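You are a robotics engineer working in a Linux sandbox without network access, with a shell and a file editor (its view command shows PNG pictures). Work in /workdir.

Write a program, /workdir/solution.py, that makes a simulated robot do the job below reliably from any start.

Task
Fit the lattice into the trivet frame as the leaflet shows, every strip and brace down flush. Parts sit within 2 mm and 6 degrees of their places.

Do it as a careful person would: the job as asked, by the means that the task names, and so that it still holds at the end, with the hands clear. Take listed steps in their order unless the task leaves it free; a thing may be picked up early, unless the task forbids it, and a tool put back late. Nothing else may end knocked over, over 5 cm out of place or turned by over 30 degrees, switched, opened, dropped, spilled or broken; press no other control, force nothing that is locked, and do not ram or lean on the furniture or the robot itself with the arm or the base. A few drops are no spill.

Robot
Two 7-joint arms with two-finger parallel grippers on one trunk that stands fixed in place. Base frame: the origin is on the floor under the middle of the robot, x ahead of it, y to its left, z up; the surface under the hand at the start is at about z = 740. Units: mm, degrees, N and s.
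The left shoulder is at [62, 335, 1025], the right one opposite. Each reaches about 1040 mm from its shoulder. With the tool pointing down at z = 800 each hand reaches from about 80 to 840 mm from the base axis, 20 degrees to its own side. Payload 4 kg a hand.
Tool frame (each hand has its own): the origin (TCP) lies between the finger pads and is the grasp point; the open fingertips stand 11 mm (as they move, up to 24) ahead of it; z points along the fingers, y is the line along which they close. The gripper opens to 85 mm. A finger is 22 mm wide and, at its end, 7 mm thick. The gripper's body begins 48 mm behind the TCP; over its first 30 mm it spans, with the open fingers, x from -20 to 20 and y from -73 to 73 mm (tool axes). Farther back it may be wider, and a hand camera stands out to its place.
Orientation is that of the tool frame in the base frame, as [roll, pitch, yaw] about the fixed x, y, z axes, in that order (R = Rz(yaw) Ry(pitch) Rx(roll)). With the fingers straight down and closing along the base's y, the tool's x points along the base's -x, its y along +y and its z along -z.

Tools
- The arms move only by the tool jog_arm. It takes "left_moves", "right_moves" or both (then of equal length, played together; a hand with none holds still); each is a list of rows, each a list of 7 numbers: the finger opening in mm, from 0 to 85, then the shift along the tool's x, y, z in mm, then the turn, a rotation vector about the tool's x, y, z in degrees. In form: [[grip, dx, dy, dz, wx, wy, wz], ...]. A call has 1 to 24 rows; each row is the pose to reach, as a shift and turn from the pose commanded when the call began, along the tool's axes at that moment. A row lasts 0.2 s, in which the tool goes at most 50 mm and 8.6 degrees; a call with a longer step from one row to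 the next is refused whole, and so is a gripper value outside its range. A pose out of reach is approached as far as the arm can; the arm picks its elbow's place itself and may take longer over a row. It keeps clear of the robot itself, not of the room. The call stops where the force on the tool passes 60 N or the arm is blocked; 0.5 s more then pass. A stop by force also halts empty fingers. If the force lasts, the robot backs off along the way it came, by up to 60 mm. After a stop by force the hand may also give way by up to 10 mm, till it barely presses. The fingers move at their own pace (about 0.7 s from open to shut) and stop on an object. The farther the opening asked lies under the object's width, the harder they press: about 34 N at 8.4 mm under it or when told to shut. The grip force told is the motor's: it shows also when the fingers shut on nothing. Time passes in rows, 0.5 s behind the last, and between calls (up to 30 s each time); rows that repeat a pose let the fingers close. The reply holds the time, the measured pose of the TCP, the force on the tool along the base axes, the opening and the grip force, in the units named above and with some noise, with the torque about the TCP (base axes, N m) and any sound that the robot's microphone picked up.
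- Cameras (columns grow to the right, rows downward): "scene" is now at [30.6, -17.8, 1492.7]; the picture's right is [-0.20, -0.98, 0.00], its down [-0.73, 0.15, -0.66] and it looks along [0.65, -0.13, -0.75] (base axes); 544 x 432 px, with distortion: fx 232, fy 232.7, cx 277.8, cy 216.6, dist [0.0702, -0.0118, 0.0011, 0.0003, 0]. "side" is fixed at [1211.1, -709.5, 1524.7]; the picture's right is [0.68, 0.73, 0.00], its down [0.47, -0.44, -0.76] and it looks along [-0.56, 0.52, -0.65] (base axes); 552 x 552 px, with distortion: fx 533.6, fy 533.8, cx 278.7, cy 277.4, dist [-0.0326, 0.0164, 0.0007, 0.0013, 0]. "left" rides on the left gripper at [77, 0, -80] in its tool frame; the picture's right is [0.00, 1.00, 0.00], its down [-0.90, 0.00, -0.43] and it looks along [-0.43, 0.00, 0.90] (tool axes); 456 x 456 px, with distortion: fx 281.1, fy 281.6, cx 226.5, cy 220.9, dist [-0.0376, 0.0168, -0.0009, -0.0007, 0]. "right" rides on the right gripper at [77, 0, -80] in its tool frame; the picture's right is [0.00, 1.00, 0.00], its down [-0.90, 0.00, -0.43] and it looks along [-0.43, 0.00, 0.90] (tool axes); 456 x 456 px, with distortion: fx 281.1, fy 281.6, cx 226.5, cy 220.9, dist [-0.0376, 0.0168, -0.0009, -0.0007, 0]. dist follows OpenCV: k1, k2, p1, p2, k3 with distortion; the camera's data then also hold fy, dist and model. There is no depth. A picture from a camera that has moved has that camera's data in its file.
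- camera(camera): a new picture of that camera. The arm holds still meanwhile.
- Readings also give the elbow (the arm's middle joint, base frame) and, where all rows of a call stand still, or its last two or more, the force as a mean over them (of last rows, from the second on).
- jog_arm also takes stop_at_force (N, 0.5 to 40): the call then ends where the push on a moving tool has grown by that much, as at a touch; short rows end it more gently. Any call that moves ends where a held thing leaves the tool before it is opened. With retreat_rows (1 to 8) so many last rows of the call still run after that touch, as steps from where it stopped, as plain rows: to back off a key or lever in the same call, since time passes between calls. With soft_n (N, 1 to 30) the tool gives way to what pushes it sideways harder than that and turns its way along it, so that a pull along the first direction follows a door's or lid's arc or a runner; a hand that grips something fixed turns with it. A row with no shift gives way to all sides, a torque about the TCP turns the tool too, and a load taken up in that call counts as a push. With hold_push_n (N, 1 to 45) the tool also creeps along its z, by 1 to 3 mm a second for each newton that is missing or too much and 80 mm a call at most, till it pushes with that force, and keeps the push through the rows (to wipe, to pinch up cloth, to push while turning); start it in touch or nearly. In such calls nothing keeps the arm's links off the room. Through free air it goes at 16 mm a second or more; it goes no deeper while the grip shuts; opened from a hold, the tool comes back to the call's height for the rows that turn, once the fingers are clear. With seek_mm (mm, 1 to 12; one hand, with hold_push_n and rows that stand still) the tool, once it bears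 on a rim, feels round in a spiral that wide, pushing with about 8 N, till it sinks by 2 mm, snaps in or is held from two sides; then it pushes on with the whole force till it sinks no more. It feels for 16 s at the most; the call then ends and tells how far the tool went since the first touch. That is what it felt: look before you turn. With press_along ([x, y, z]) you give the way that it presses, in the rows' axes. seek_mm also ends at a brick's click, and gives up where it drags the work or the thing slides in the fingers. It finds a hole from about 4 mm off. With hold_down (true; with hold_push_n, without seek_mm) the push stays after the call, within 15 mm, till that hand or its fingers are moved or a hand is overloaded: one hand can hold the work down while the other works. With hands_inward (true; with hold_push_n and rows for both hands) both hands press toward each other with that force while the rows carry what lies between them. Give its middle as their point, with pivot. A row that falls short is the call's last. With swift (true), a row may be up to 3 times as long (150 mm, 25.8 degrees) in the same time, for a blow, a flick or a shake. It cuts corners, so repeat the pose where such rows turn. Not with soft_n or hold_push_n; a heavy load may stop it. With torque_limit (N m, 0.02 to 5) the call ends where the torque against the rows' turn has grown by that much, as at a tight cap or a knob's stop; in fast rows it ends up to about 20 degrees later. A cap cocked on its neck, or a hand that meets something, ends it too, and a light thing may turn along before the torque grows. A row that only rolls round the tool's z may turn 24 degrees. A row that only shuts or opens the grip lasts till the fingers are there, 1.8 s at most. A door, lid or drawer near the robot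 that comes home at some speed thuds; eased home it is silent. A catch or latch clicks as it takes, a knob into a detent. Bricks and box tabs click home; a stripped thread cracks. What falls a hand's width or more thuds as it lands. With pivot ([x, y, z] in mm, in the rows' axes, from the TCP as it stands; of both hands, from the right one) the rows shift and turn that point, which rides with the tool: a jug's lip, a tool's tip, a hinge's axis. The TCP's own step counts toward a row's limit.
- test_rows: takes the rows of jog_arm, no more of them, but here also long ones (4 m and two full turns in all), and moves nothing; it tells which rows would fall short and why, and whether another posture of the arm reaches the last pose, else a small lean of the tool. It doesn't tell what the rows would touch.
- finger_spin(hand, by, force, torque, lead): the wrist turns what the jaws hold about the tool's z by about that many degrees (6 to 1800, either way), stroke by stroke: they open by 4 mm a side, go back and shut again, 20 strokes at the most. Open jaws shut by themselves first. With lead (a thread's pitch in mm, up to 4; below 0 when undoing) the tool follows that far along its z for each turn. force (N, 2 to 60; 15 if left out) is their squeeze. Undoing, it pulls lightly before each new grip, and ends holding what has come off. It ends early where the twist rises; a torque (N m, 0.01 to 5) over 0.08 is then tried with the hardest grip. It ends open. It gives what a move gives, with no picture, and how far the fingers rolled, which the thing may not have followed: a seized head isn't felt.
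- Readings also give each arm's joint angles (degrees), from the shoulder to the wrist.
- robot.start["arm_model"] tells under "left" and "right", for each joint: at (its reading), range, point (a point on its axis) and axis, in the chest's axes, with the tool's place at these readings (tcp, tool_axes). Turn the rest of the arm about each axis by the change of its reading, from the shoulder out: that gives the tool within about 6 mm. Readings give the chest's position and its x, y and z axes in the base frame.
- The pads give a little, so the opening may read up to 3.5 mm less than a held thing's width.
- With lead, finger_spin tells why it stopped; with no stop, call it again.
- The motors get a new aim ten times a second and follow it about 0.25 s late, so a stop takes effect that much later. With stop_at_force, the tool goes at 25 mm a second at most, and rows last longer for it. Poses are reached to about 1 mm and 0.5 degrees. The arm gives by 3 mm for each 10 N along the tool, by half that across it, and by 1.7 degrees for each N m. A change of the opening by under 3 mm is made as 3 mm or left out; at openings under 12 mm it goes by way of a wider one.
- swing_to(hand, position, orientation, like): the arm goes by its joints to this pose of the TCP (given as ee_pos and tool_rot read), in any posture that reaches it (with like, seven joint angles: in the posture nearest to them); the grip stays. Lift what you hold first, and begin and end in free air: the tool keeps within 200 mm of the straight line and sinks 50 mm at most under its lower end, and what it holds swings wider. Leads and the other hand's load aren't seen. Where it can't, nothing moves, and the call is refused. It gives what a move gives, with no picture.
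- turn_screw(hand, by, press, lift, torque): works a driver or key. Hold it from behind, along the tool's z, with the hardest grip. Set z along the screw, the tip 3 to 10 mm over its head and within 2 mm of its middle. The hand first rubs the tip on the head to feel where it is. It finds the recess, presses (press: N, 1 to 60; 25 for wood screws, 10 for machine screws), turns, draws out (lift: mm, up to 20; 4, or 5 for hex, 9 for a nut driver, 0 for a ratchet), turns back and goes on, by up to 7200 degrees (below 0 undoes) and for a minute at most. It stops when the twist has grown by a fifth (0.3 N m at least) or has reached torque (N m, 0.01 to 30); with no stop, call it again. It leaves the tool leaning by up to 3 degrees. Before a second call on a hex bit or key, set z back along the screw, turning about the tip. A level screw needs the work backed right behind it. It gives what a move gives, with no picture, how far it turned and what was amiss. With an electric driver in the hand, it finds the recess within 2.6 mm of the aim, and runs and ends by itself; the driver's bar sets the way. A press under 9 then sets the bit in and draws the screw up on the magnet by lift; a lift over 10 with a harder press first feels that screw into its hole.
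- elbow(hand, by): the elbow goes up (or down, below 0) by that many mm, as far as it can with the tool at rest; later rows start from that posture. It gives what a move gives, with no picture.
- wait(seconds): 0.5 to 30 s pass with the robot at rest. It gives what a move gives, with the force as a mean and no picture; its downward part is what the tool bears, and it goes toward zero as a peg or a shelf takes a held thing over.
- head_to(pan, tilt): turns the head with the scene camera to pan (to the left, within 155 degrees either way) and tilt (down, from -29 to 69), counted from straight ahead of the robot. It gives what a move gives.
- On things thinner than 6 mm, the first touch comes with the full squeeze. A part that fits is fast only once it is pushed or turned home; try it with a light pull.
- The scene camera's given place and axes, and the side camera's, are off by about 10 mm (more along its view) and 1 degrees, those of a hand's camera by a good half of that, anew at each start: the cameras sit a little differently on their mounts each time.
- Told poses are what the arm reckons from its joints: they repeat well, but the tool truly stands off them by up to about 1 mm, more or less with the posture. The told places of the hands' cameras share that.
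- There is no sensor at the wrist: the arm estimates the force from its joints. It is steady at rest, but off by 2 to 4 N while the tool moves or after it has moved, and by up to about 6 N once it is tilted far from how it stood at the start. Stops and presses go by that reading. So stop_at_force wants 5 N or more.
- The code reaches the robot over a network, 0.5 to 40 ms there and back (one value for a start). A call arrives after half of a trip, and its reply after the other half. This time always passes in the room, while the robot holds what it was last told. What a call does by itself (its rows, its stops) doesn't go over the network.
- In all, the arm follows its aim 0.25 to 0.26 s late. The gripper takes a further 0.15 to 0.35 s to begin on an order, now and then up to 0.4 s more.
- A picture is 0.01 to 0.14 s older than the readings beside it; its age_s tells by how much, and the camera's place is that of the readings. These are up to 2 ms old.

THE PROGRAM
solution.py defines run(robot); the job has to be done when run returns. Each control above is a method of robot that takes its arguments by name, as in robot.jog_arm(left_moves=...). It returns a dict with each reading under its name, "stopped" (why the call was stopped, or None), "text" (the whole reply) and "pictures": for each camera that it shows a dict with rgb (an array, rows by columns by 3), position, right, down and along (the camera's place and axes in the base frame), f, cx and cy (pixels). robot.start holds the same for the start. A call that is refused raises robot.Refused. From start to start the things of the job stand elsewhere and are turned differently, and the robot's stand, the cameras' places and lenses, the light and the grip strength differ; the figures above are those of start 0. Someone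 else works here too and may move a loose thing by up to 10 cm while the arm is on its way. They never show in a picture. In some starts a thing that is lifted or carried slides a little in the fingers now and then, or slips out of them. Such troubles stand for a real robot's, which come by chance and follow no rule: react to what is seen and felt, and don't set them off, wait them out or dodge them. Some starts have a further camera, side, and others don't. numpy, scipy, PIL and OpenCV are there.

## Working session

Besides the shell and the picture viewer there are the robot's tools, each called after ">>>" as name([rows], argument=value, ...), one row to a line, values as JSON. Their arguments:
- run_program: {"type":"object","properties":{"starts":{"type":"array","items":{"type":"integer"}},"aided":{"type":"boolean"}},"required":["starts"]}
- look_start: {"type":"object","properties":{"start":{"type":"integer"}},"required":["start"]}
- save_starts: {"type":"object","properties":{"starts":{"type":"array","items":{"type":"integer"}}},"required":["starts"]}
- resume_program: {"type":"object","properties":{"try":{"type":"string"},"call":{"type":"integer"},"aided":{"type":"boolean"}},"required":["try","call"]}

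Start 0 reads:
clock: 0.0
left_ee_pos: [452.6, 81.0, 1054.4]
left_tool_rot: [-179.8, 0.0, 179.9]
left_contact_force: [-0.1, 0.0, -0.1]
left_wrist_torque: [0.0, -0.02, -0.01]
left_grip_width: 85.2
left_finger_force: 0.1
left_joint angles: [18.1, 23.2, -21.7, 77.4, 8.4, 80.9, 140.6]
left_elbow: [217.1, 284.9, 1412.2]
right_ee_pos: [468.1, -276.3, 1090.6]
right_tool_rot: [-180.0, 0.1, -180.0]
right_contact_force: [0.0, -0.1, 0.1]
right_wrist_torque: [0.02, 0.01, 0.0]
right_grip_width: 85.2
right_finger_force: 0.1
right_joint angles: [-37.7, 29.6, -75.2, 81.1, 28.6, 90.6, 144.8]
right_elbow: [214.1, -462.1, 1393.8]
chest position: [-0.1, -0.0, 1024.8]
chest axes: [[1.0, 0.0, 0.0], [0.0, 1.0, 0.0], [0.0, 0.0, 1.0]]
head pan, tilt: [-11.7, 48.5]
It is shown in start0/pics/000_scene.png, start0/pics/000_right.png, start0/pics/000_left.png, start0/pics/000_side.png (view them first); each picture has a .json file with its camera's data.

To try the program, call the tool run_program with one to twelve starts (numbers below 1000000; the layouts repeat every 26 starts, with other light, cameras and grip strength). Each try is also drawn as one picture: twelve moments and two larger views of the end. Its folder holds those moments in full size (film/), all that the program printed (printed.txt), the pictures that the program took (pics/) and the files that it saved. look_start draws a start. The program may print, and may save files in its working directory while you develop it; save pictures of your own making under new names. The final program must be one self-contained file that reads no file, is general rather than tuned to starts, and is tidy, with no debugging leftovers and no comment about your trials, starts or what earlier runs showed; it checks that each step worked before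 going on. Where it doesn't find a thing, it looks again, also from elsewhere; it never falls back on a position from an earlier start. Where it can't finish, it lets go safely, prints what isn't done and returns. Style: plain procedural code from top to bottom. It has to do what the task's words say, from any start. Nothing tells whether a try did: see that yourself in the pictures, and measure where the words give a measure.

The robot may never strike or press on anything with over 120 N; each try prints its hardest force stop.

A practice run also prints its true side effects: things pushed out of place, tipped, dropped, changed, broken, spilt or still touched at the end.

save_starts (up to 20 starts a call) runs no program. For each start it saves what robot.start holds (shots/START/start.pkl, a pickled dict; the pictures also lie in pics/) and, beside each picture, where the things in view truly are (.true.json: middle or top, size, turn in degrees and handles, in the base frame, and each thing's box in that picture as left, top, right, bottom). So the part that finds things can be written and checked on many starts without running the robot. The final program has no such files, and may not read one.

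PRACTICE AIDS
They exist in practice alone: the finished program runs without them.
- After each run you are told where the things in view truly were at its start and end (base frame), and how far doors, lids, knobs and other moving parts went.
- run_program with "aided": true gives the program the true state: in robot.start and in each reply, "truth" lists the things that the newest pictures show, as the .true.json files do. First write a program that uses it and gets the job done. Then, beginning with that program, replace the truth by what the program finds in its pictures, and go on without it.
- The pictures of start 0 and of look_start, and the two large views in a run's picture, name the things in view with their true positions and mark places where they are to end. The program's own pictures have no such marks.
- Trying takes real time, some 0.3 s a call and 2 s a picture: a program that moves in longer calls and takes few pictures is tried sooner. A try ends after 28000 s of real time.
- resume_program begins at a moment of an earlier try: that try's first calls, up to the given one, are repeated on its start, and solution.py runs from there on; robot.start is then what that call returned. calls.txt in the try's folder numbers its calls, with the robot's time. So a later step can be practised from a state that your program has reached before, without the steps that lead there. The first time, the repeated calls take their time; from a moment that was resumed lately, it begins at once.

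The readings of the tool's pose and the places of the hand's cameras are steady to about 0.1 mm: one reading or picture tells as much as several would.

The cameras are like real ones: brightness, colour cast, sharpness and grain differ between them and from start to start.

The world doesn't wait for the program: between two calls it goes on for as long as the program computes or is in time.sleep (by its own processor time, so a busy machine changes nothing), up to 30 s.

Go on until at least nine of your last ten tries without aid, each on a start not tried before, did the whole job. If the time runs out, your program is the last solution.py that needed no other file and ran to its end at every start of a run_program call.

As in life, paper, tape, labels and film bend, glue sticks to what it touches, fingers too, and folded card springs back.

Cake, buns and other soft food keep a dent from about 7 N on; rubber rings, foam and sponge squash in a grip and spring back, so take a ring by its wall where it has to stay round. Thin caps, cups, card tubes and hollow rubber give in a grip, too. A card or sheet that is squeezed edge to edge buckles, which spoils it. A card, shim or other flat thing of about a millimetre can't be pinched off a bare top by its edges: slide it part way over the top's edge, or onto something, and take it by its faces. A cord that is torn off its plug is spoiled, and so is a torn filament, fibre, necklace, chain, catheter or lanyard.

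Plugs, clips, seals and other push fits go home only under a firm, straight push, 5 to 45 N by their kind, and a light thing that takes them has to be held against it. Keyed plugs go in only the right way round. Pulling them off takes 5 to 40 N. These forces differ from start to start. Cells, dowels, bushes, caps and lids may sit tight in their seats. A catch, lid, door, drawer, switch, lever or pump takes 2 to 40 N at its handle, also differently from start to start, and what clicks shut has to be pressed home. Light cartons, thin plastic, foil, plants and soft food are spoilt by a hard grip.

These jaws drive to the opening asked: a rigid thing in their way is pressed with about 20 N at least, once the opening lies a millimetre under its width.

```bash
cd /workdir; ls -laR . | head -50; cat start0/pics/*.json; nproc; free -g; python3 -c "import cv2, scipy, numpy; print(cv2.__version__, scipy.__version__, numpy.__version__)"
```

```text
.:
total 16
drwxr-xr-x  4 agent agent 4096 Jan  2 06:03 .
drwxr-xr-x 22 root  root  4096 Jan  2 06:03 ..
drwxr-xr-x  2 agent agent 4096 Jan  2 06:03 pics
drwxr-xr-x  3 agent agent 4096 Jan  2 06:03 start0

./pics:
total 8
drwxr-xr-x 2 agent agent 4096 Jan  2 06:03 .
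drwxr-xr-x 4 agent agent 4096 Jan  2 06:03 ..

./start0:
total 12
drwxr-xr-x 3 agent agent 4096 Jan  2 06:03 .
drwxr-xr-x 4 agent agent 4096 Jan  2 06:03 ..
drwxr-xr-x 2 agent agent 4096 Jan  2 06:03 pics

./start0/pics:
total 1412
drwxr-xr-x 2 agent agent   4096 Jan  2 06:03 .
drwxr-xr-x 3 agent agent   4096 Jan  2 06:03 ..
-rw-r--r-- 1 agent agent    274 Jan  1  1970 000_left.json
-rw-r--r-- 1 agent agent 284898 Jan  1  1970 000_left.png
-rw-r--r-- 1 agent agent    275 Jan  1  1970 000_right.json
-rw-r--r-- 1 agent agent 303146 Jan  1  1970 000_right.png
-rw-r--r-- 1 agent agent    273 Jan  1  1970 000_scene.json
-rw-r--r-- 1 agent agent 329325 Jan  1  1970 000_scene.png
-rw-r--r-- 1 agent agent    274 Jan  1  1970 000_side.json
-rw-r--r-- 1 agent agent 493275 Jan  1  1970 000_side.png
{"position": [375.5, 82.6, 1134.8], "right": [0.0018, 1.0, -0.0032], "down": [0.9031, -0.0002, 0.4295], "along": [0.4295, -0.0037, -0.9031], "f": 281.1, "cx": 226.5, "cy": 220.9, "fy": 281.6, "dist": [-0.0376, 0.0168, -0.0009, -0.0007, 0], "model": "radial", "age_s": 0.046}{"position": [390.4, -276.8, 1170.5], "right": [0.0001, 1.0, -0.0007], "down": [0.9023, 0.0003, 0.4311], "along": [0.4311, -0.0007, -0.9023], "f": 281.1, "cx": 226.5, "cy": 220.9, "fy": 281.6, "dist": [-0.0376, 0.0168, -0.0009, -0.0007, 0], "model": "radial", "age_s": 0.039}{"position": [30.6, -17.8, 1492.7], "right": [-0.2023, -0.9793, 0.0], "down": [-0.733, 0.1514, -0.6631], "along": [0.6494, -0.1342, -0.7485], "f": 232.0, "cx": 277.8, "cy": 216.6, "fy": 232.7, "dist": [0.0702, -0.0118, 0.0011, 0.0003, 0], "model": "radial", "age_s": 0.036}{"position": [1211.1, -709.5, 1524.7], "right": [0.6794, 0.7338, 0.0], "down": [0.4737, -0.4386, -0.7637], "along": [-0.5604, 0.5188, -0.6456], "f": 533.6, "cx": 278.7, "cy": 277.4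, "fy": 533.8, "dist": [-0.0326, 0.0164, 0.0007, 0.0013, 0], "model": "radial", "age_s": 0.05}2
               total        used        free      shared  buff/cache   available
Mem:               3           0           3           0           0           3
Swap:              0           0           0
4.12.0 1.16.1 2.3.5
```

View /workdir/start0/pics/000_scene.png

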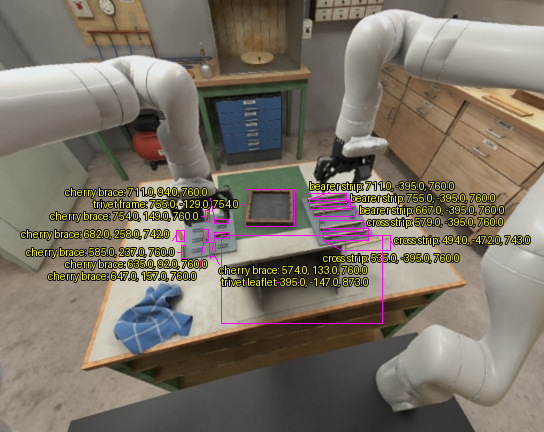

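View /workdir/start0/pics/000_right.png

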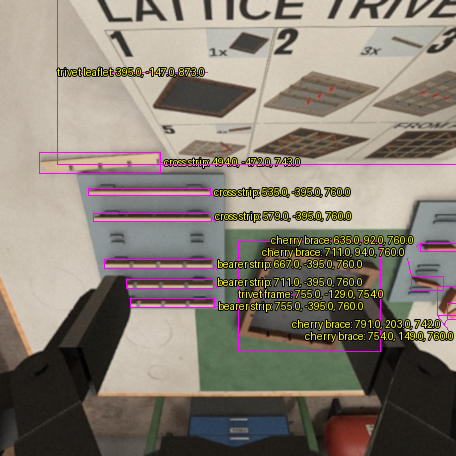

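View /workdir/start0/pics/000_left.png

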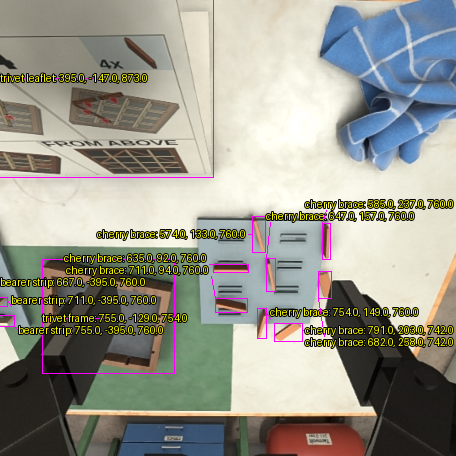

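View /workdir/start0/pics/000_side.png

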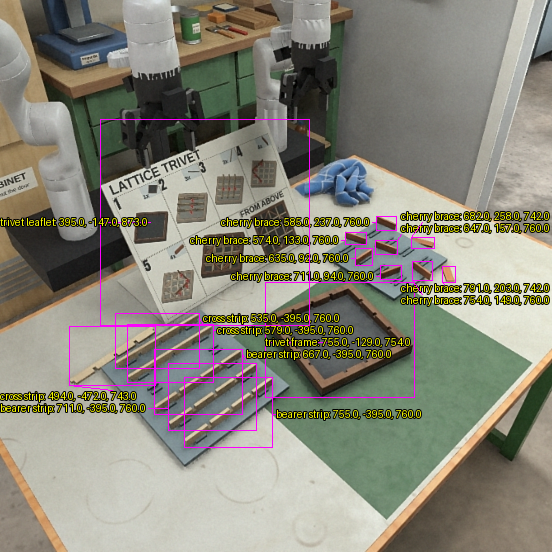

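>>> save_starts(starts=[0,1,2,3,4,5,6,7,8,9,10,11,12])

```text
shots/0: start.pkl, pics/000_scene.true.json, pics/000_right.true.json, pics/000_left.true.json, pics/000_side.true.json
shots/1: start.pkl, pics/000_scene.true.json, pics/000_right.true.json, pics/000_left.true.json, pics/000_side.true.json
shots/2: start.pkl, pics/000_scene.true.json, pics/000_right.true.json, pics/000_left.true.json, pics/000_side.true.json
shots/3: start.pkl, pics/000_scene.true.json, pics/000_right.true.json, pics/000_left.true.json, pics/000_side.true.json
shots/4: start.pkl, pics/000_scene.true.json, pics/000_right.true.json, pics/000_left.true.json, pics/000_side.true.json
shots/5: start.pkl, pics/000_scene.true.json, pics/000_right.true.json, pics/000_left.true.json, pics/000_side.true.json
shots/6: start.pkl, pics/000_scene.true.json, pics/000_right.true.json, pics/000_left.true.json, pics/000_side.true.json
shots/7: start.pkl, pics/000_scene.true.json, pics/000_right.true.json, pics/000_left.true.json, pics/000_side.true.json
shots/8: start.pkl, pics/000_scene.true.json, pics/000_right.true.json, pics/000_left.true.json, pics/000_side.true.json
shots/9: start.pkl, pics/000_scene.true.json, pics/000_right.true.json, pics/000_left.true.json, pics/000_side.true.json
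shots/10: start.pkl, pics/000_scene.true.json, pics/000_right.true.json, pics/000_left.true.json, pics/000_side.true.json
shots/11: start.pkl, pics/000_scene.true.json, pics/000_right.true.json, pics/000_left.true.json, pics/000_side.true.json
shots/12: start.pkl, pics/000_scene.true.json, pics/000_right.true.json, pics/000_left.true.json, pics/000_side.true.json
```

>>> save_starts(starts=[13,14,15,16,17,18,19,20,21,22,23,24,25])

```text
shots/13: start.pkl, pics/000_scene.true.json, pics/000_right.true.json, pics/000_left.true.json, pics/000_side.true.json
shots/14: start.pkl, pics/000_scene.true.json, pics/000_right.true.json, pics/000_left.true.json, pics/000_side.true.json
shots/15: start.pkl, pics/000_scene.true.json, pics/000_right.true.json, pics/000_left.true.json, pics/000_side.true.json
shots/16: start.pkl, pics/000_scene.true.json, pics/000_right.true.json, pics/000_left.true.json, pics/000_side.true.json
shots/17: start.pkl, pics/000_scene.true.json, pics/000_right.true.json, pics/000_left.true.json, pics/000_side.true.json
shots/18: start.pkl, pics/000_scene.true.json, pics/000_right.true.json, pics/000_left.true.json, pics/000_side.true.json
shots/19: start.pkl, pics/000_scene.true.json, pics/000_right.true.json, pics/000_left.true.json, pics/000_side.true.json
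shots/20: start.pkl, pics/000_scene.true.json, pics/000_right.true.json, pics/000_left.true.json, pics/000_side.true.json
shots/21: start.pkl, pics/000_scene.true.json, pics/000_right.true.json, pics/000_left.true.json, pics/000_side.true.json
shots/22: start.pkl, pics/000_scene.true.json, pics/000_right.true.json, pics/000_left.true.json, pics/000_side.true.json
shots/23: start.pkl, pics/000_scene.true.json, pics/000_right.true.json, pics/000_left.true.json, pics/000_side.true.json
shots/24: start.pkl, pics/000_scene.true.json, pics/000_right.true.json, pics/000_left.true.json, pics/000_side.true.json
shots/25: start.pkl, pics/000_scene.true.json, pics/000_right.true.json, pics/000_left.true.json, pics/000_side.true.json
```

```bash
cd /workdir; ls shots/0 shots/0/pics; cat shots/0/pics/000_side.true.json; python3 -c "
import pickle
d=pickle.load(open('shots/0/start.pkl','rb'))
for k,v in d.items():
    if k=='pictures':
        for c,p in v.items(): print(c,{a:(b if a!='rgb' else b.shape) for a,b in p.items()})
    else: print(k,repr(v))
"
```

```text
shots/0:
pics
start.pkl

shots/0/pics:
000_left.json
000_left.png
000_left.true.json
000_right.json
000_right.png
000_right.true.json
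000_scene.json
000_scene.png
000_scene.true.json
000_side.json
000_side.png
000_side.true.json
{"time_s": 0.0, "things": [{"name": "trivet frame", "centre": [755.0, -129.0, 754.0], "size": [206.0, 206.0, 28.0], "yaw": 167.0, "tilt": 0, "foot_top_z": [740.0, 768.0], "box": [265, 282, 414, 397]}, {"name": "bearer strip", "centre": [755.0, -395.0, 760.0], "size": [187.0, 6.0, 18.0], "yaw": 90.0, "tilt": 0, "foot_top_z": [751.0, 769.0], "box": [184, 377, 272, 447]}, {"name": "cross strip", "centre": [494.0, -472.0, 743.0], "size": [187.0, 6.0, 18.0], "yaw": -86.0, "tilt": 90, "foot_top_z": [740.0, 746.0], "box": [69, 326, 155, 385]}, {"name": "bearer strip", "centre": [711.0, -395.0, 760.0], "size": [187.0, 6.0, 18.0], "yaw": 90.0, "tilt": 0, "foot_top_z": [751.0, 769.0], "box": [168, 363, 256, 430]}, {"name": "cross strip", "centre": [579.0, -395.0, 760.0], "size": [187.0, 6.0, 18.0], "yaw": 90.0, "tilt": 0, "foot_top_z": [751.0, 769.0], "box": [127, 324, 213, 382]}, {"name": "bearer strip", "centre": [667.0, -395.0, 760.0], "size": [187.0, 6.0, 18.0], "yaw": 90.0, "tilt": 0, "foot_top_z": [751.0, 769.0], "box": [154, 349, 242, 414]}, {"name": "cross strip", "centre": [535.0, -395.0, 760.0], "size": [187.0, 6.0, 18.0], "yaw": 90.0, "tilt": 0, "foot_top_z": [751.0, 769.0], "box": [115, 313, 199, 368]}, {"name": "cherry brace", "centre": [711.0, 94.0, 760.0], "size": [56.0, 5.0, 18.0], "yaw": 75.0, "tilt": 0, "foot_top_z": [751.0, 769.0], "box": [380, 265, 401, 279]}, {"name": "cherry brace", "centre": [791.0, 203.0, 742.0], "size": [56.0, 5.0, 18.0], "yaw": 137.0, "tilt": 90, "foot_top_z": [740.0, 745.0], "box": [442, 266, 455, 282]}, {"name": "cherry brace", "centre": [635.0, 92.0, 760.0], "size": [56.0, 5.0, 18.0], "yaw": 90.0, "tilt": 0, "foot_top_z": [751.0, 769.0], "box":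 [355, 248, 372, 265]}, {"name": "cherry brace", "centre": [574.0, 133.0, 760.0], "size": [56.0, 5.0, 18.0], "yaw": -163.0, "tilt": 0, "foot_top_z": [751.0, 769.0], "box": [345, 232, 366, 244]}, {"name": "cherry brace", "centre": [754.0, 149.0, 760.0], "size": [56.0, 5.0, 18.0], "yaw": -8.0, "tilt": 0, "foot_top_z": [751.0, 769.0], "box": [412, 261, 432, 280]}, {"name": "cherry brace", "centre": [647.0, 157.0, 760.0], "size": [56.0, 5.0, 18.0], "yaw": -167.0, "tilt": 0, "foot_top_z": [751.0, 769.0], "box": [375, 240, 397, 254]}, {"name": "cherry brace", "centre": [682.0, 258.0, 742.0], "size": [56.0, 5.0, 18.0], "yaw": -158.0, "tilt": 90, "foot_top_z": [740.0, 745.0], "box": [411, 237, 434, 248]}, {"name": "cherry brace", "centre": [585.0, 237.0, 760.0], "size": [56.0, 5.0, 18.0], "yaw": -173.0, "tilt": 0, "foot_top_z": [751.0, 769.0], "box": [376, 216, 396, 230]}, {"name": "trivet leaflet", "centre": [395.0, -147.0, 873.0], "size": [420.0, 193.0, 265.0], "yaw": 91.0, "tilt": 0, "foot_top_z": [740.0, 1005.0], "box": [100, 119, 309, 325]}]}stopped None
text 'clock: 0.0\nleft_ee_pos: [452.6, 81.0, 1054.4]\nleft_tool_rot: [-179.8, 0.0, 179.9]\nleft_contact_force: [-0.1, 0.0, -0.1]\nleft_wrist_torque: [0.0, -0.02, -0.01]\nleft_grip_width: 85.2\nleft_finger_force: 0.1\nleft_joint angles: [18.1, 23.2, -21.7, 77.4, 8.4, 80.9, 140.6]\nleft_elbow: [217.1, 284.9, 1412.2]\nright_ee_pos: [468.1, -276.3, 1090.6]\nright_tool_rot: [-180.0, 0.1, -180.0]\nright_contact_force: [0.0, -0.1, 0.1]\nright_wrist_torque: [0.02, 0.01, 0.0]\nright_grip_width: 85.2\nright_finger_force: 0.1\nright_joint angles: [-37.7, 29.6, -75.2, 81.1, 28.6, 90.6, 144.8]\nright_elbow: [214.1, -462.1, 1393.8]\nchest position: [-0.1, -0.0, 1024.8]\nchest axes: [[1.0, 0.0, 0.0], [0.0, 1.0, 0.0], [0.0, 0.0, 1.0]]\nhead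 pan, tilt: [-11.7, 48.5]'
clock 0.0
left_ee_pos [452.6, 81.0, 1054.4]
left_tool_rot [-179.8, 0.0, 179.9]
left_contact_force [-0.1, 0.0, -0.1]
left_wrist_torque [0.0, -0.02, -0.01]
left_grip_width 85.2
left_finger_force 0.1
left_joint angles [18.1, 23.2, -21.7, 77.4, 8.4, 80.9, 140.6]
left_elbow [217.1, 284.9, 1412.2]
right_ee_pos [468.1, -276.3, 1090.6]
right_tool_rot [-180.0, 0.1, -180.0]
right_contact_force [0.0, -0.1, 0.1]
right_wrist_torque [0.02, 0.01, 0.0]
right_grip_width 85.2
right_finger_force 0.1
right_joint angles [-37.7, 29.6, -75.2, 81.1, 28.6, 90.6, 144.8]
right_elbow [214.1, -462.1, 1393.8]
chest position [-0.1, -0.0, 1024.8]
chest axes [[1.0, 0.0, 0.0], [0.0, 1.0, 0.0], [0.0, 0.0, 1.0]]
head pan, tilt [-11.7, 48.5]
scene {'position': array([  30.6,  -17.8, 1492.7]), 'right': array([-0.2023, -0.9793,  0.    ]), 'down': array([-0.733 ,  0.1514, -0.6631]), 'along': array([ 0.6494, -0.1342, -0.7485]), 'f': 232.0, 'cx': 277.8, 'cy': 216.6, 'fy': 232.7, 'dist': array([ 0.0702, -0.0118,  0.0011,  0.0003,  0.    ]), 'model': 'radial', 'age_s': 0.036, 'rgb': (432, 544, 3)}
right {'position': array([ 390.4, -276.8, 1170.5]), 'right': array([ 1.e-04,  1.e+00, -7.e-04]), 'down': array([9.023e-01, 3.000e-04, 4.311e-01]), 'along': array([ 4.311e-01, -7.000e-04, -9.023e-01]), 'f': 281.1, 'cx': 226.5, 'cy': 220.9, 'fy': 281.6, 'dist': array([-0.0376,  0.0168, -0.0009, -0.0007,  0.    ]), 'model': 'radial', 'age_s': 0.039, 'rgb': (456, 456, 3)}
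left {'position': array([ 375.5,   82.6, 1134.8]), 'right': array([ 0.0018,  1.    , -0.0032]), 'down': array([ 9.031e-01, -2.000e-04,  4.295e-01]), 'along': array([ 0.4295, -0.0037, -0.9031]), 'f': 281.1, 'cx': 226.5, 'cy': 220.9, 'fy': 281.6, 'dist': array([-0.0376,  0.0168, -0.0009, -0.0007,  0.    ]), 'model': 'radial', 'age_s': 0.046, 'rgb': (456, 456, 3)}
side {'position': array([1211.1, -709.5, 1524.7]), 'right': array([0.6794, 0.7338, 0.    ]), 'down': array([ 0.4737, -0.4386, -0.7637]), 'along': array([-0.5604,  0.5188, -0.6456]), 'f': 533.6, 'cx': 278.7, 'cy': 277.4, 'fy': 533.8, 'dist': array([-0.0326,  0.0164,  0.0007,  0.0013,  0.    ]), 'model': 'radial', 'age_s': 0.05, 'rgb': (552, 552, 3)}
arm_model {'left': {'at': [18.07, 23.21, -21.74, 77.42, 8.38, 80.87, 140.62], 'range': [[-175.0, 175.0], [-126.0, 126.0], [-175.0, 175.0], [2.0, 145.0], [-175.0, 175.0], [-117.0, 117.0], [-175.0, 175.0]], 'point': [[60.0, 330.0, -128.4], [61.7, 335.1, 0.0], [142.5, 315.4, 193.4], [217.4, 284.8, 387.6], [372.2, 148.7, 355.8], [452.8, 82.0, 339.2], [452.6, 81.4, 171.7]], 'axis': [[0.0, 0.0, -1.0], [0.3102, 0.9507, 0.0], [0.3747, -0.1223, 0.9191], [0.6118, 0.7774, -0.146], [0.7615, -0.6288, -0.1571], [0.6364, 0.7713, -0.0022], [-0.0002, -0.0026, -1.0]], 'slides': [False, False, False, False, False, False, False], 'tcp': [452.6, 81.1, 29.7], 'tool_axes': [[-1.0, 0.0025, 0.0002], [0.0025, 1.0, -0.0026], [-0.0002, -0.0026, -1.0]]}, 'right': {'at': [-37.67, 29.59, -75.21, 81.07, 28.59, 90.55, 144.84], 'range': [[-175.0, 175.0], [-126.0, 126.0], [-175.0, 175.0], [2.0, 145.0], [-175.0, 175.0], [-117.0, 117.0], [-175.0, 175.0]], 'point': [[60.0, -330.0, -128.4], [56.7, -334.3, 0.0], [135.1, -402.8, 182.9], [214.1, -461.7, 368.9], [381.3, -337.3, 374.1], [467.8, -276.2, 375.3], [467.9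, -276.1, 207.8]], 'axis': [[0.0, 0.0, 1.0], [0.6111, 0.7915, 0.0], [-0.3909, 0.3018, -0.8695], [-0.5095, 0.7158, 0.4775], [-0.8179, -0.5752, -0.0105], [-0.5752, 0.818, -0.0011], [-0.0013, 0.0004, 1.0]], 'slides': [False, False, False, False, False, False, False], 'tcp': [468.1, -276.2, 65.8], 'tool_axes': [[-1.0, 0.0008, -0.0013], [0.0008, 1.0, -0.0004], [0.0013, -0.0004, -1.0]]}}
```

```bash
cd /workdir; cat > lib_dev.py <<'E'
import json,glob,pickle,numpy as np
def truth(s):
    out=[]
    for f in sorted(glob.glob(f'shots/{s}/pics/*.true.json')):
        for t in json.load(open(f))['things']:
            if not any(t['name']==o['name'] and t['centre']==o['centre'] for o in out): out.append(t)
    return sorted(out,key=lambda t:(t['name'],t['centre']))
def start(s): return pickle.load(open(f'shots/{s}/start.pkl','rb'))
E
python3 -c "
from lib_dev import *
for s in range(26):
    d=start(s)
    print('==',s,list(d['pictures']),d['left_ee_pos'],d['right_ee_pos'],d['chest position'],d['head pan, tilt'])
    if s<9:
      for t in truth(s): print('  ',t['name'],t['centre'],t['size'],t['yaw'],t['tilt'],{k:v for k,v in t.items() if k not in ('name','centre','size','yaw','tilt','box','foot_top_z')})
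"
```

```text
== 0 ['scene', 'right', 'left', 'side'] [452.6, 81.0, 1054.4] [468.1, -276.3, 1090.6] [-0.1, -0.0, 1024.8] [-11.7, 48.5]
   bearer strip [667.0, -395.0, 760.0] [187.0, 6.0, 18.0] 90.0 0 {}
   bearer strip [711.0, -395.0, 760.0] [187.0, 6.0, 18.0] 90.0 0 {}
   bearer strip [755.0, -395.0, 760.0] [187.0, 6.0, 18.0] 90.0 0 {}
   cherry brace [574.0, 133.0, 760.0] [56.0, 5.0, 18.0] -163.0 0 {}
   cherry brace [585.0, 237.0, 760.0] [56.0, 5.0, 18.0] -173.0 0 {}
   cherry brace [635.0, 92.0, 760.0] [56.0, 5.0, 18.0] 90.0 0 {}
   cherry brace [647.0, 157.0, 760.0] [56.0, 5.0, 18.0] -167.0 0 {}
   cherry brace [682.0, 258.0, 742.0] [56.0, 5.0, 18.0] -158.0 90 {}
   cherry brace [711.0, 94.0, 760.0] [56.0, 5.0, 18.0] 75.0 0 {}
   cherry brace [754.0, 149.0, 760.0] [56.0, 5.0, 18.0] -8.0 0 {}
   cherry brace [791.0, 203.0, 742.0] [56.0, 5.0, 18.0] 137.0 90 {}
   cross strip [494.0, -472.0, 743.0] [187.0, 6.0, 18.0] -86.0 90 {}
   cross strip [535.0, -395.0, 760.0] [187.0, 6.0, 18.0] 90.0 0 {}
   cross strip [579.0, -395.0, 760.0] [187.0, 6.0, 18.0] 90.0 0 {}
   trivet frame [755.0, -129.0, 754.0] [206.0, 206.0, 28.0] 167.0 0 {}
   trivet leaflet [395.0, -147.0, 873.0] [420.0, 193.0, 265.0] 91.0 0 {}
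== 1 ['scene', 'right', 'left', 'side'] [546.7, 306.6, 982.8] [420.0, -186.6, 1076.6] [0.2, -0.0, 1024.5] [-5.6, 49.8]
   bearer strip [667.0, -245.0, 760.0] [187.0, 6.0, 18.0] 90.0 0 {}
   bearer strip [711.0, -245.0, 760.0] [187.0, 6.0, 18.0] 90.0 0 {}
   bearer strip [755.0, -245.0, 760.0] [187.0, 6.0, 18.0] 90.0 0 {}
   brace board [660.0, 290.0, 748.0] [200.0, 210.0, 16.0] 90.0 0 {}
   cherry brace [542.0, 296.0, 749.0] [56.0, 5.0, 18.0] -92.0 0 {}
   cherry brace [585.0, 201.0, 760.0] [56.0, 5.0, 18.0] 23.0 0 {}
   cherry brace [634.0, 374.0, 760.0] [56.0, 5.0, 18.0] -26.0 0 {}
   cherry brace [635.0, 242.0, 760.0] [56.0, 5.0, 18.0] 90.0 0 {}
   cherry brace [687.0, 308.0, 760.0] [56.0, 5.0, 18.0] 152.0 0 {}
   cherry brace [693.0, 369.0, 760.0] [56.0, 5.0, 18.0] -75.0 0 {}
   cherry brace [756.0, 266.0, 760.0] [56.0, 5.0, 18.0] -42.0 0 {}
   cherry brace [776.0, 336.0, 742.0] [56.0, 5.0, 18.0] -91.0 90 {}
   cross strip [493.0, -320.0, 752.0] [187.0, 6.0, 18.0] -51.0 96 {}
   cross strip [579.0, -245.0, 760.0] [187.0, 6.0, 18.0] 90.0 0 {}
   cross strip [623.0, -245.0, 760.0] [187.0, 6.0, 18.0] 90.0 0 {}
   trivet frame [780.0, 19.0, 754.0] [206.0, 206.0, 28.0] 7.0 0 {}
== 2 ['scene', 'right', 'left', 'side'] [529.9, 118.0, 1025.7] [491.9, -231.0, 988.8] [-0.1, 0.1, 1024.8] [-8.9, 50.2]
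   bearer strip [667.0, -345.0, 760.0] [187.0, 6.0, 18.0] 90.0 0 {}
   bearer strip [711.0, -345.0, 760.0] [187.0, 6.0, 18.0] 90.0 0 {}
   bearer strip [755.0, -345.0, 760.0] [187.0, 6.0, 18.0] 90.0 0 {}
   cherry brace [592.0, 172.0, 760.0] [56.0, 5.0, 18.0] 139.0 0 {}
   cherry brace [616.0, 260.0, 760.0] [56.0, 5.0, 18.0] 93.0 0 {}
   cherry brace [639.0, 304.0, 749.0] [56.0, 5.0, 18.0] 3.0 0 {}
   cherry brace [655.0, 189.0, 760.0] [56.0, 5.0, 18.0] -117.0 0 {}
   cherry brace [675.0, 80.0, 749.0] [56.0, 5.0, 18.0] -4.0 0 {}
   cherry brace [695.0, 264.0, 760.0] [56.0, 5.0, 18.0] -57.0 0 {}
   cherry brace [754.0, 284.0, 760.0] [56.0, 5.0, 18.0] 2.0 0 {}
   cherry brace [783.0, 166.0, 742.0] [56.0, 5.0, 18.0] 112.0 90 {}
   cross strip [540.0, -364.0, 761.0] [187.0, 6.0, 18.0] -95.0 0 {}
   cross strip [579.0, -345.0, 760.0] [187.0, 6.0, 18.0] 90.0 0 {}
   cross strip [623.0, -345.0, 760.0] [187.0, 6.0, 18.0] 90.0 0 {}
   trivet frame [722.0, -92.0, 754.0] [206.0, 206.0, 28.0] 98.0 0 {}
   trivet leaflet [393.0, -104.0, 873.0] [420.0, 193.0, 265.0] 89.0 0 {}
== 3 ['scene', 'right', 'left', 'side'] [517.5, 165.5, 991.8] [475.3, -263.5, 1060.5] [0.0, 0.0, 1024.7] [-11.8, 49.7]
   bearer strip [667.0, -395.0, 760.0] [187.0, 6.0, 18.0] 90.0 0 {}
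   bearer strip [711.0, -395.0, 760.0] [187.0, 6.0, 18.0] 90.0 0 {}
   bearer strip [755.0, -395.0, 760.0] [187.0, 6.0, 18.0] 90.0 0 {}
   brace board [660.0, 140.0, 748.0] [200.0, 210.0, 16.0] 90.0 0 {}
   cherry brace [541.0, 230.0, 742.0] [56.0, 5.0, 18.0] 101.0 90 {}
   cherry brace [544.0, 65.0, 749.0] [56.0, 5.0, 18.0] 89.0 0 {}
   cherry brace [596.0, 255.0, 756.0] [56.0, 5.0, 18.0] -77.0 17 {}
   cherry brace [635.0, 92.0, 760.0] [56.0, 5.0, 18.0] 90.0 0 {}
   cherry brace [697.0, 121.0, 760.0] [56.0, 5.0, 18.0] -48.0 0 {}
   cherry brace [700.0, 275.0, 742.0] [56.0, 5.0, 18.0] -33.0 90 {}
   cherry brace [781.0, 248.0, 749.0] [56.0, 5.0, 18.0] -81.0 0 {}
   cherry brace [783.0, 99.0, 749.0] [56.0, 5.0, 18.0] 156.0 96 {}
   cross strip [536.0, -420.0, 760.0] [187.0, 6.0, 18.0] 47.0 0 {}
   cross strip [623.0, -395.0, 760.0] [187.0, 6.0, 18.0] 90.0 0 {}
   cross strip [685.0, -284.0, 760.0] [187.0, 6.0, 18.0] -180.0 0 {}
   trivet frame [710.0, -118.0, 754.0] [206.0, 206.0, 28.0] -103.0 0 {}
== 4 ['scene', 'right', 'left', 'side'] [313.7, 568.9, 1056.7] [434.9, -148.4, 1091.5] [0.1, -0.1, 1024.7] [-1.2, 55.0]
   bearer strip [667.0, -295.0, 760.0] [187.0, 6.0, 18.0] 90.0 0 {}
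   bearer strip [711.0, -295.0, 760.0] [187.0, 6.0, 18.0] 90.0 0 {}
   bearer strip [755.0, -295.0, 760.0] [187.0, 6.0, 18.0] 90.0 0 {}
   cherry brace [552.0, 131.0, 749.0] [56.0, 5.0, 18.0] 102.0 0 {}
   cherry brace [606.0, 208.0, 760.0] [56.0, 5.0, 18.0] -65.0 0 {}
   cherry brace [611.0, 304.0, 760.0] [56.0, 5.0, 18.0] 82.0 0 {}
   cherry brace [682.0, 238.0, 760.0] [56.0, 5.0, 18.0] 101.0 0 {}
   cherry brace [690.0, 321.0, 760.0] [56.0, 5.0, 18.0] -35.0 0 {}
   cherry brace [699.0, 144.0, 760.0] [56.0, 5.0, 18.0] -174.0 0 {}
   cherry brace [735.0, 192.0, 760.0] [56.0, 5.0, 18.0] 90.0 0 {}
   cherry brace [778.0, 234.0, 742.0] [56.0, 5.0, 18.0] -90.0 90 {}
   cross strip [535.0, -295.0, 760.0] [187.0, 6.0, 18.0] 90.0 0 {}
   cross strip [599.0, -360.0, 760.0] [187.0, 6.0, 18.0] -93.0 0 {}
   cross strip [623.0, -295.0, 760.0] [187.0, 6.0, 18.0] 90.0 0 {}
   trivet frame [746.0, -3.0, 754.0] [206.0, 206.0, 28.0] 163.0 0 {}
   trivet leaflet [390.0, -15.0, 873.0] [420.0, 193.0, 265.0] 89.0 0 {}
== 5 ['scene', 'right', 'left', 'side'] [487.5, 240.1, 1055.7] [471.7, -269.8, 1068.2] [-0.1, -0.1, 1024.8] [-8.2, 60.3]
   bearer strip [667.0, -295.0, 760.0] [187.0, 6.0, 18.0] 90.0 0 {}
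   bearer strip [711.0, -295.0, 760.0] [187.0, 6.0, 18.0] 90.0 0 {}
   bearer strip [755.0, -295.0, 760.0] [187.0, 6.0, 18.0] 90.0 0 {}
   cherry brace [545.0, 354.0, 742.0] [56.0, 5.0, 18.0] 74.0 90 {}
   cherry brace [570.0, 170.0, 760.0] [56.0, 5.0, 18.0] -25.0 0 {}
   cherry brace [627.0, 208.0, 760.0] [56.0, 5.0, 18.0] 86.0 0 {}
   cherry brace [662.0, 278.0, 760.0] [56.0, 5.0, 18.0] 73.0 0 {}
   cherry brace [676.0, 205.0, 760.0] [56.0, 5.0, 18.0] 86.0 0 {}
   cherry brace [678.0, 334.0, 760.0] [56.0, 5.0, 18.0] 3.0 0 {}
   cherry brace [732.0, 345.0, 760.0] [56.0, 5.0, 18.0] 97.0 0 {}
   cherry brace [785.0, 305.0, 749.0] [56.0, 5.0, 18.0] -129.0 180 {}
   cross strip [535.0, -295.0, 760.0] [187.0, 6.0, 18.0] 90.0 0 {}
   cross strip [579.0, -295.0, 760.0] [187.0, 6.0, 18.0] 90.0 0 {}
   cross strip [623.0, -295.0, 760.0] [187.0, 6.0, 18.0] 90.0 0 {}
   trivet frame [687.0, -30.0, 754.0] [206.0, 206.0, 28.0] 76.0 0 {}
   trivet leaflet [399.0, 65.0, 873.0] [420.0, 193.0, 265.0] 94.0 0 {}
== 6 ['scene', 'right', 'left', 'side'] [507.5, 194.3, 1007.4] [497.4, -218.5, 1050.9] [0.1, 0.2, 1024.8] [9.0, 51.6]
   bearer strip [667.0, -245.0, 760.0] [187.0, 6.0, 18.0] 90.0 0 {}
   bearer strip [711.0, -245.0, 760.0] [187.0, 6.0, 18.0] 90.0 0 {}
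   bearer strip [755.0, -245.0, 760.0] [187.0, 6.0, 18.0] 90.0 0 {}
   cherry brace [538.0, 359.0, 749.0] [56.0, 5.0, 18.0] -155.0 96 {}
   cherry brace [557.0, 385.0, 760.0] [56.0, 5.0, 18.0] 2.0 0 {}
   cherry brace [604.0, 288.0, 760.0] [56.0, 5.0, 18.0] 174.0 0 {}
   cherry brace [680.0, 405.0, 742.0] [56.0, 5.0, 18.0] 166.0 90 {}
   cherry brace [687.0, 308.0, 760.0] [56.0, 5.0, 18.0] -16.0 0 {}
   cherry brace [760.0, 376.0, 760.0] [56.0, 5.0, 18.0] -77.0 0 {}
   cherry brace [781.0, 257.0, 742.0] [56.0, 5.0, 18.0] 96.0 90 {}
   cherry brace [785.0, 350.0, 749.0] [56.0, 5.0, 18.0] -91.0 0 {}
   cross strip [535.0, -245.0, 760.0] [187.0, 6.0, 18.0] 90.0 0 {}
   cross strip [579.0, -245.0, 760.0] [187.0, 6.0, 18.0] 90.0 0 {}
   cross strip [623.0, -245.0, 760.0] [187.0, 6.0, 18.0] 90.0 0 {}
   trivet frame [730.0, 37.0, 754.0] [206.0, 206.0, 28.0] -174.0 0 {}
   trivet leaflet [400.0, 30.0, 873.0] [420.0, 193.0, 265.0] 90.0 0 {}
== 7 ['scene', 'right', 'left', 'side'] [473.5, 267.8, 1010.6] [453.9, -78.5, 1076.9] [0.1, 0.2, 1024.8] [1.4, 52.5]
   bearer strip [634.0, -232.0, 760.0] [187.0, 6.0, 18.0] -81.0 0 {}
   bearer strip [711.0, -195.0, 760.0] [187.0, 6.0, 18.0] 90.0 0 {}
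   bearer strip [755.0, -195.0, 760.0] [187.0, 6.0, 18.0] 90.0 0 {}
   cherry brace [533.0, 326.0, 742.0] [56.0, 5.0, 18.0] -90.0 90 {}
   cherry brace [585.0, 271.0, 760.0] [56.0, 5.0, 18.0] 91.0 0 {}
   cherry brace [625.0, 455.0, 749.0] [56.0, 5.0, 18.0] 161.0 0 {}
   cherry brace [635.0, 292.0, 760.0] [56.0, 5.0, 18.0] 90.0 0 {}
   cherry brace [635.0, 388.0, 760.0] [56.0, 5.0, 18.0] 90.0 0 {}
   cherry brace [729.0, 432.0, 760.0] [56.0, 5.0, 18.0] 156.0 0 {}
   cherry brace [735.0, 292.0, 760.0] [56.0, 5.0, 18.0] 90.0 0 {}
   cherry brace [756.0, 343.0, 760.0] [56.0, 5.0, 18.0] -3.0 0 {}
   cross strip [491.0, -234.0, 743.0] [187.0, 6.0, 18.0] 84.0 90 {}
   cross strip [535.0, -195.0, 760.0] [187.0, 6.0, 18.0] 90.0 0 {}
   cross strip [579.0, -195.0, 760.0] [187.0, 6.0, 18.0] 90.0 0 {}
   trivet frame [666.0, 89.0, 754.0] [206.0, 206.0, 28.0] -173.0 0 {}
   trivet leaflet [390.0, 84.0, 873.0] [420.0, 193.0, 265.0] 92.0 0 {}
== 8 ['scene', 'right', 'left', 'side'] [468.9, 275.2, 1044.7] [527.0, -133.0, 1010.9] [-0.1, -0.2, 1024.7] [5.4, 50.7]
   bearer strip [667.0, -245.0, 760.0] [187.0, 6.0, 18.0] 90.0 0 {}
   bearer strip [711.0, -245.0, 760.0] [187.0, 6.0, 18.0] 90.0 0 {}
   bearer strip [755.0, -245.0, 760.0] [187.0, 6.0, 18.0] 90.0 0 {}
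   cherry brace [562.0, 195.0, 760.0] [56.0, 5.0, 18.0] 18.0 0 {}
   cherry brace [589.0, 382.0, 760.0] [56.0, 5.0, 18.0] -100.0 0 {}
   cherry brace [606.0, 318.0, 760.0] [56.0, 5.0, 18.0] -134.0 0 {}
   cherry brace [622.0, 266.0, 760.0] [56.0, 5.0, 18.0] -130.0 0 {}
   cherry brace [679.0, 405.0, 742.0] [56.0, 5.0, 18.0] 179.0 90 {}
   cherry brace [717.0, 348.0, 760.0] [56.0, 5.0, 18.0] -73.0 0 {}
   cherry brace [735.0, 242.0, 760.0] [56.0, 5.0, 18.0] 90.0 0 {}
   cherry brace [785.0, 342.0, 749.0] [56.0, 5.0, 18.0] 67.0 0 {}
   cross strip [535.0, -245.0, 760.0] [187.0, 6.0, 18.0] 90.0 0 {}
   cross strip [579.0, -245.0, 760.0] [187.0, 6.0, 18.0] 90.0 0 {}
   cross strip [623.0, -245.0, 760.0] [187.0, 6.0, 18.0] 90.0 0 {}
   trivet frame [709.0, 32.0, 754.0] [206.0, 206.0, 28.0] -2.0 0 {}
   trivet leaflet [397.0, 104.0, 873.0] [420.0, 193.0, 265.0] 93.0 0 {}
== 9 ['scene', 'right', 'left', 'side'] [519.5, 314.7, 987.7] [430.6, -161.9, 1068.3] [0.0, 0.0, 1024.9] [2.0, 59.8]
== 10 ['scene', 'right', 'left', 'side'] [509.4, 191.2, 1033.6] [530.6, -315.7, 986.6] [0.0, 0.1, 1024.7] [-5.9, 48.7]
== 11 ['scene', 'right', 'left', 'side'] [485.3, 244.4, 1037.0] [484.3, -246.7, 1038.9] [0.0, 0.1, 1024.9] [-7.2, 52.7]
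== 12 ['scene', 'right', 'left', 'side'] [443.4, 120.7, 1077.4] [474.3, -265.7, 1083.3] [-0.1, 0.0, 1024.7] [-8.8, 49.3]
== 13 ['scene', 'right', 'left', 'side'] [493.2, 228.1, 1049.6] [505.2, -200.7, 1006.0] [-0.0, -0.1, 1024.7] [6.8, 55.5]
== 14 ['scene', 'right', 'left', 'side'] [515.4, 171.9, 998.4] [496.0, -222.6, 1055.7] [0.0, 0.1, 1024.8] [3.0, 53.9]
== 15 ['scene', 'right', 'left', 'side'] [412.5, 202.8, 1091.1] [506.6, -196.9, 1047.2] [-0.1, 0.0, 1024.8] [10.8, 43.0]
== 16 ['scene', 'right', 'left', 'side'] [497.8, 217.6, 989.7] [480.9, -254.0, 1026.0] [-0.1, -0.0, 1024.9] [-6.9, 50.3]
== 17 ['scene', 'right', 'left', 'side'] [328.3, 553.2, 1064.4] [485.9, -243.1, 1013.3] [0.0, 0.0, 1024.5] [-9.0, 39.9]
== 18 ['scene', 'right', 'left', 'side'] [536.4, 260.7, 997.7] [415.7, -197.3, 1085.5] [0.1, 0.1, 1024.9] [4.5, 44.1]
== 19 ['scene', 'right', 'left', 'side'] [521.9, 151.2, 1030.1] [536.8, -385.5, 1020.7] [0.2, -0.1, 1024.9] [-5.2, 49.1]
== 20 ['scene', 'right', 'left', 'side'] [493.2, 228.9, 1055.9] [426.6, -171.6, 1064.2] [0.1, 0.0, 1024.8] [-3.2, 49.0]
== 21 ['scene', 'right', 'left', 'side'] [502.6, 206.8, 1004.1] [481.3, -252.1, 1037.4] [0.2, -0.0, 1024.8] [-3.7, 53.9]
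== 22 ['scene', 'right', 'left', 'side'] [448.5, 100.7, 1065.0] [501.3, -379.1, 1080.6] [0.3, -0.2, 1024.9] [-14.6, 49.3]
== 23 ['scene', 'right', 'left', 'side'] [505.7, 197.9, 993.8] [493.9, -226.4, 1044.2] [0.0, 0.1, 1024.9] [0.5, 50.2]
== 24 ['scene', 'right', 'left', 'side'] [513.4, 177.2, 993.6] [412.8, -202.5, 1083.6] [-0.1, -0.1, 1024.8] [0.3, 48.4]
== 25 ['scene', 'right', 'left', 'side'] [431.6, 622.8, 991.0] [453.0, -300.6, 1053.7] [-0.0, 0.1, 1024.8] [-10.6, 51.8]
```

```bash
cd /workdir; python3 -c "
from lib_dev import *
import cv2
d=start(0)
im=d['pictures']['side']['rgb'][100:470,50:480]
cv2.imwrite('v.png',cv2.resize(im,None,fx=3.2,fy=3.2,interpolation=cv2.INTER_CUBIC)[...,::-1])
"
```

```text
(no output)
```

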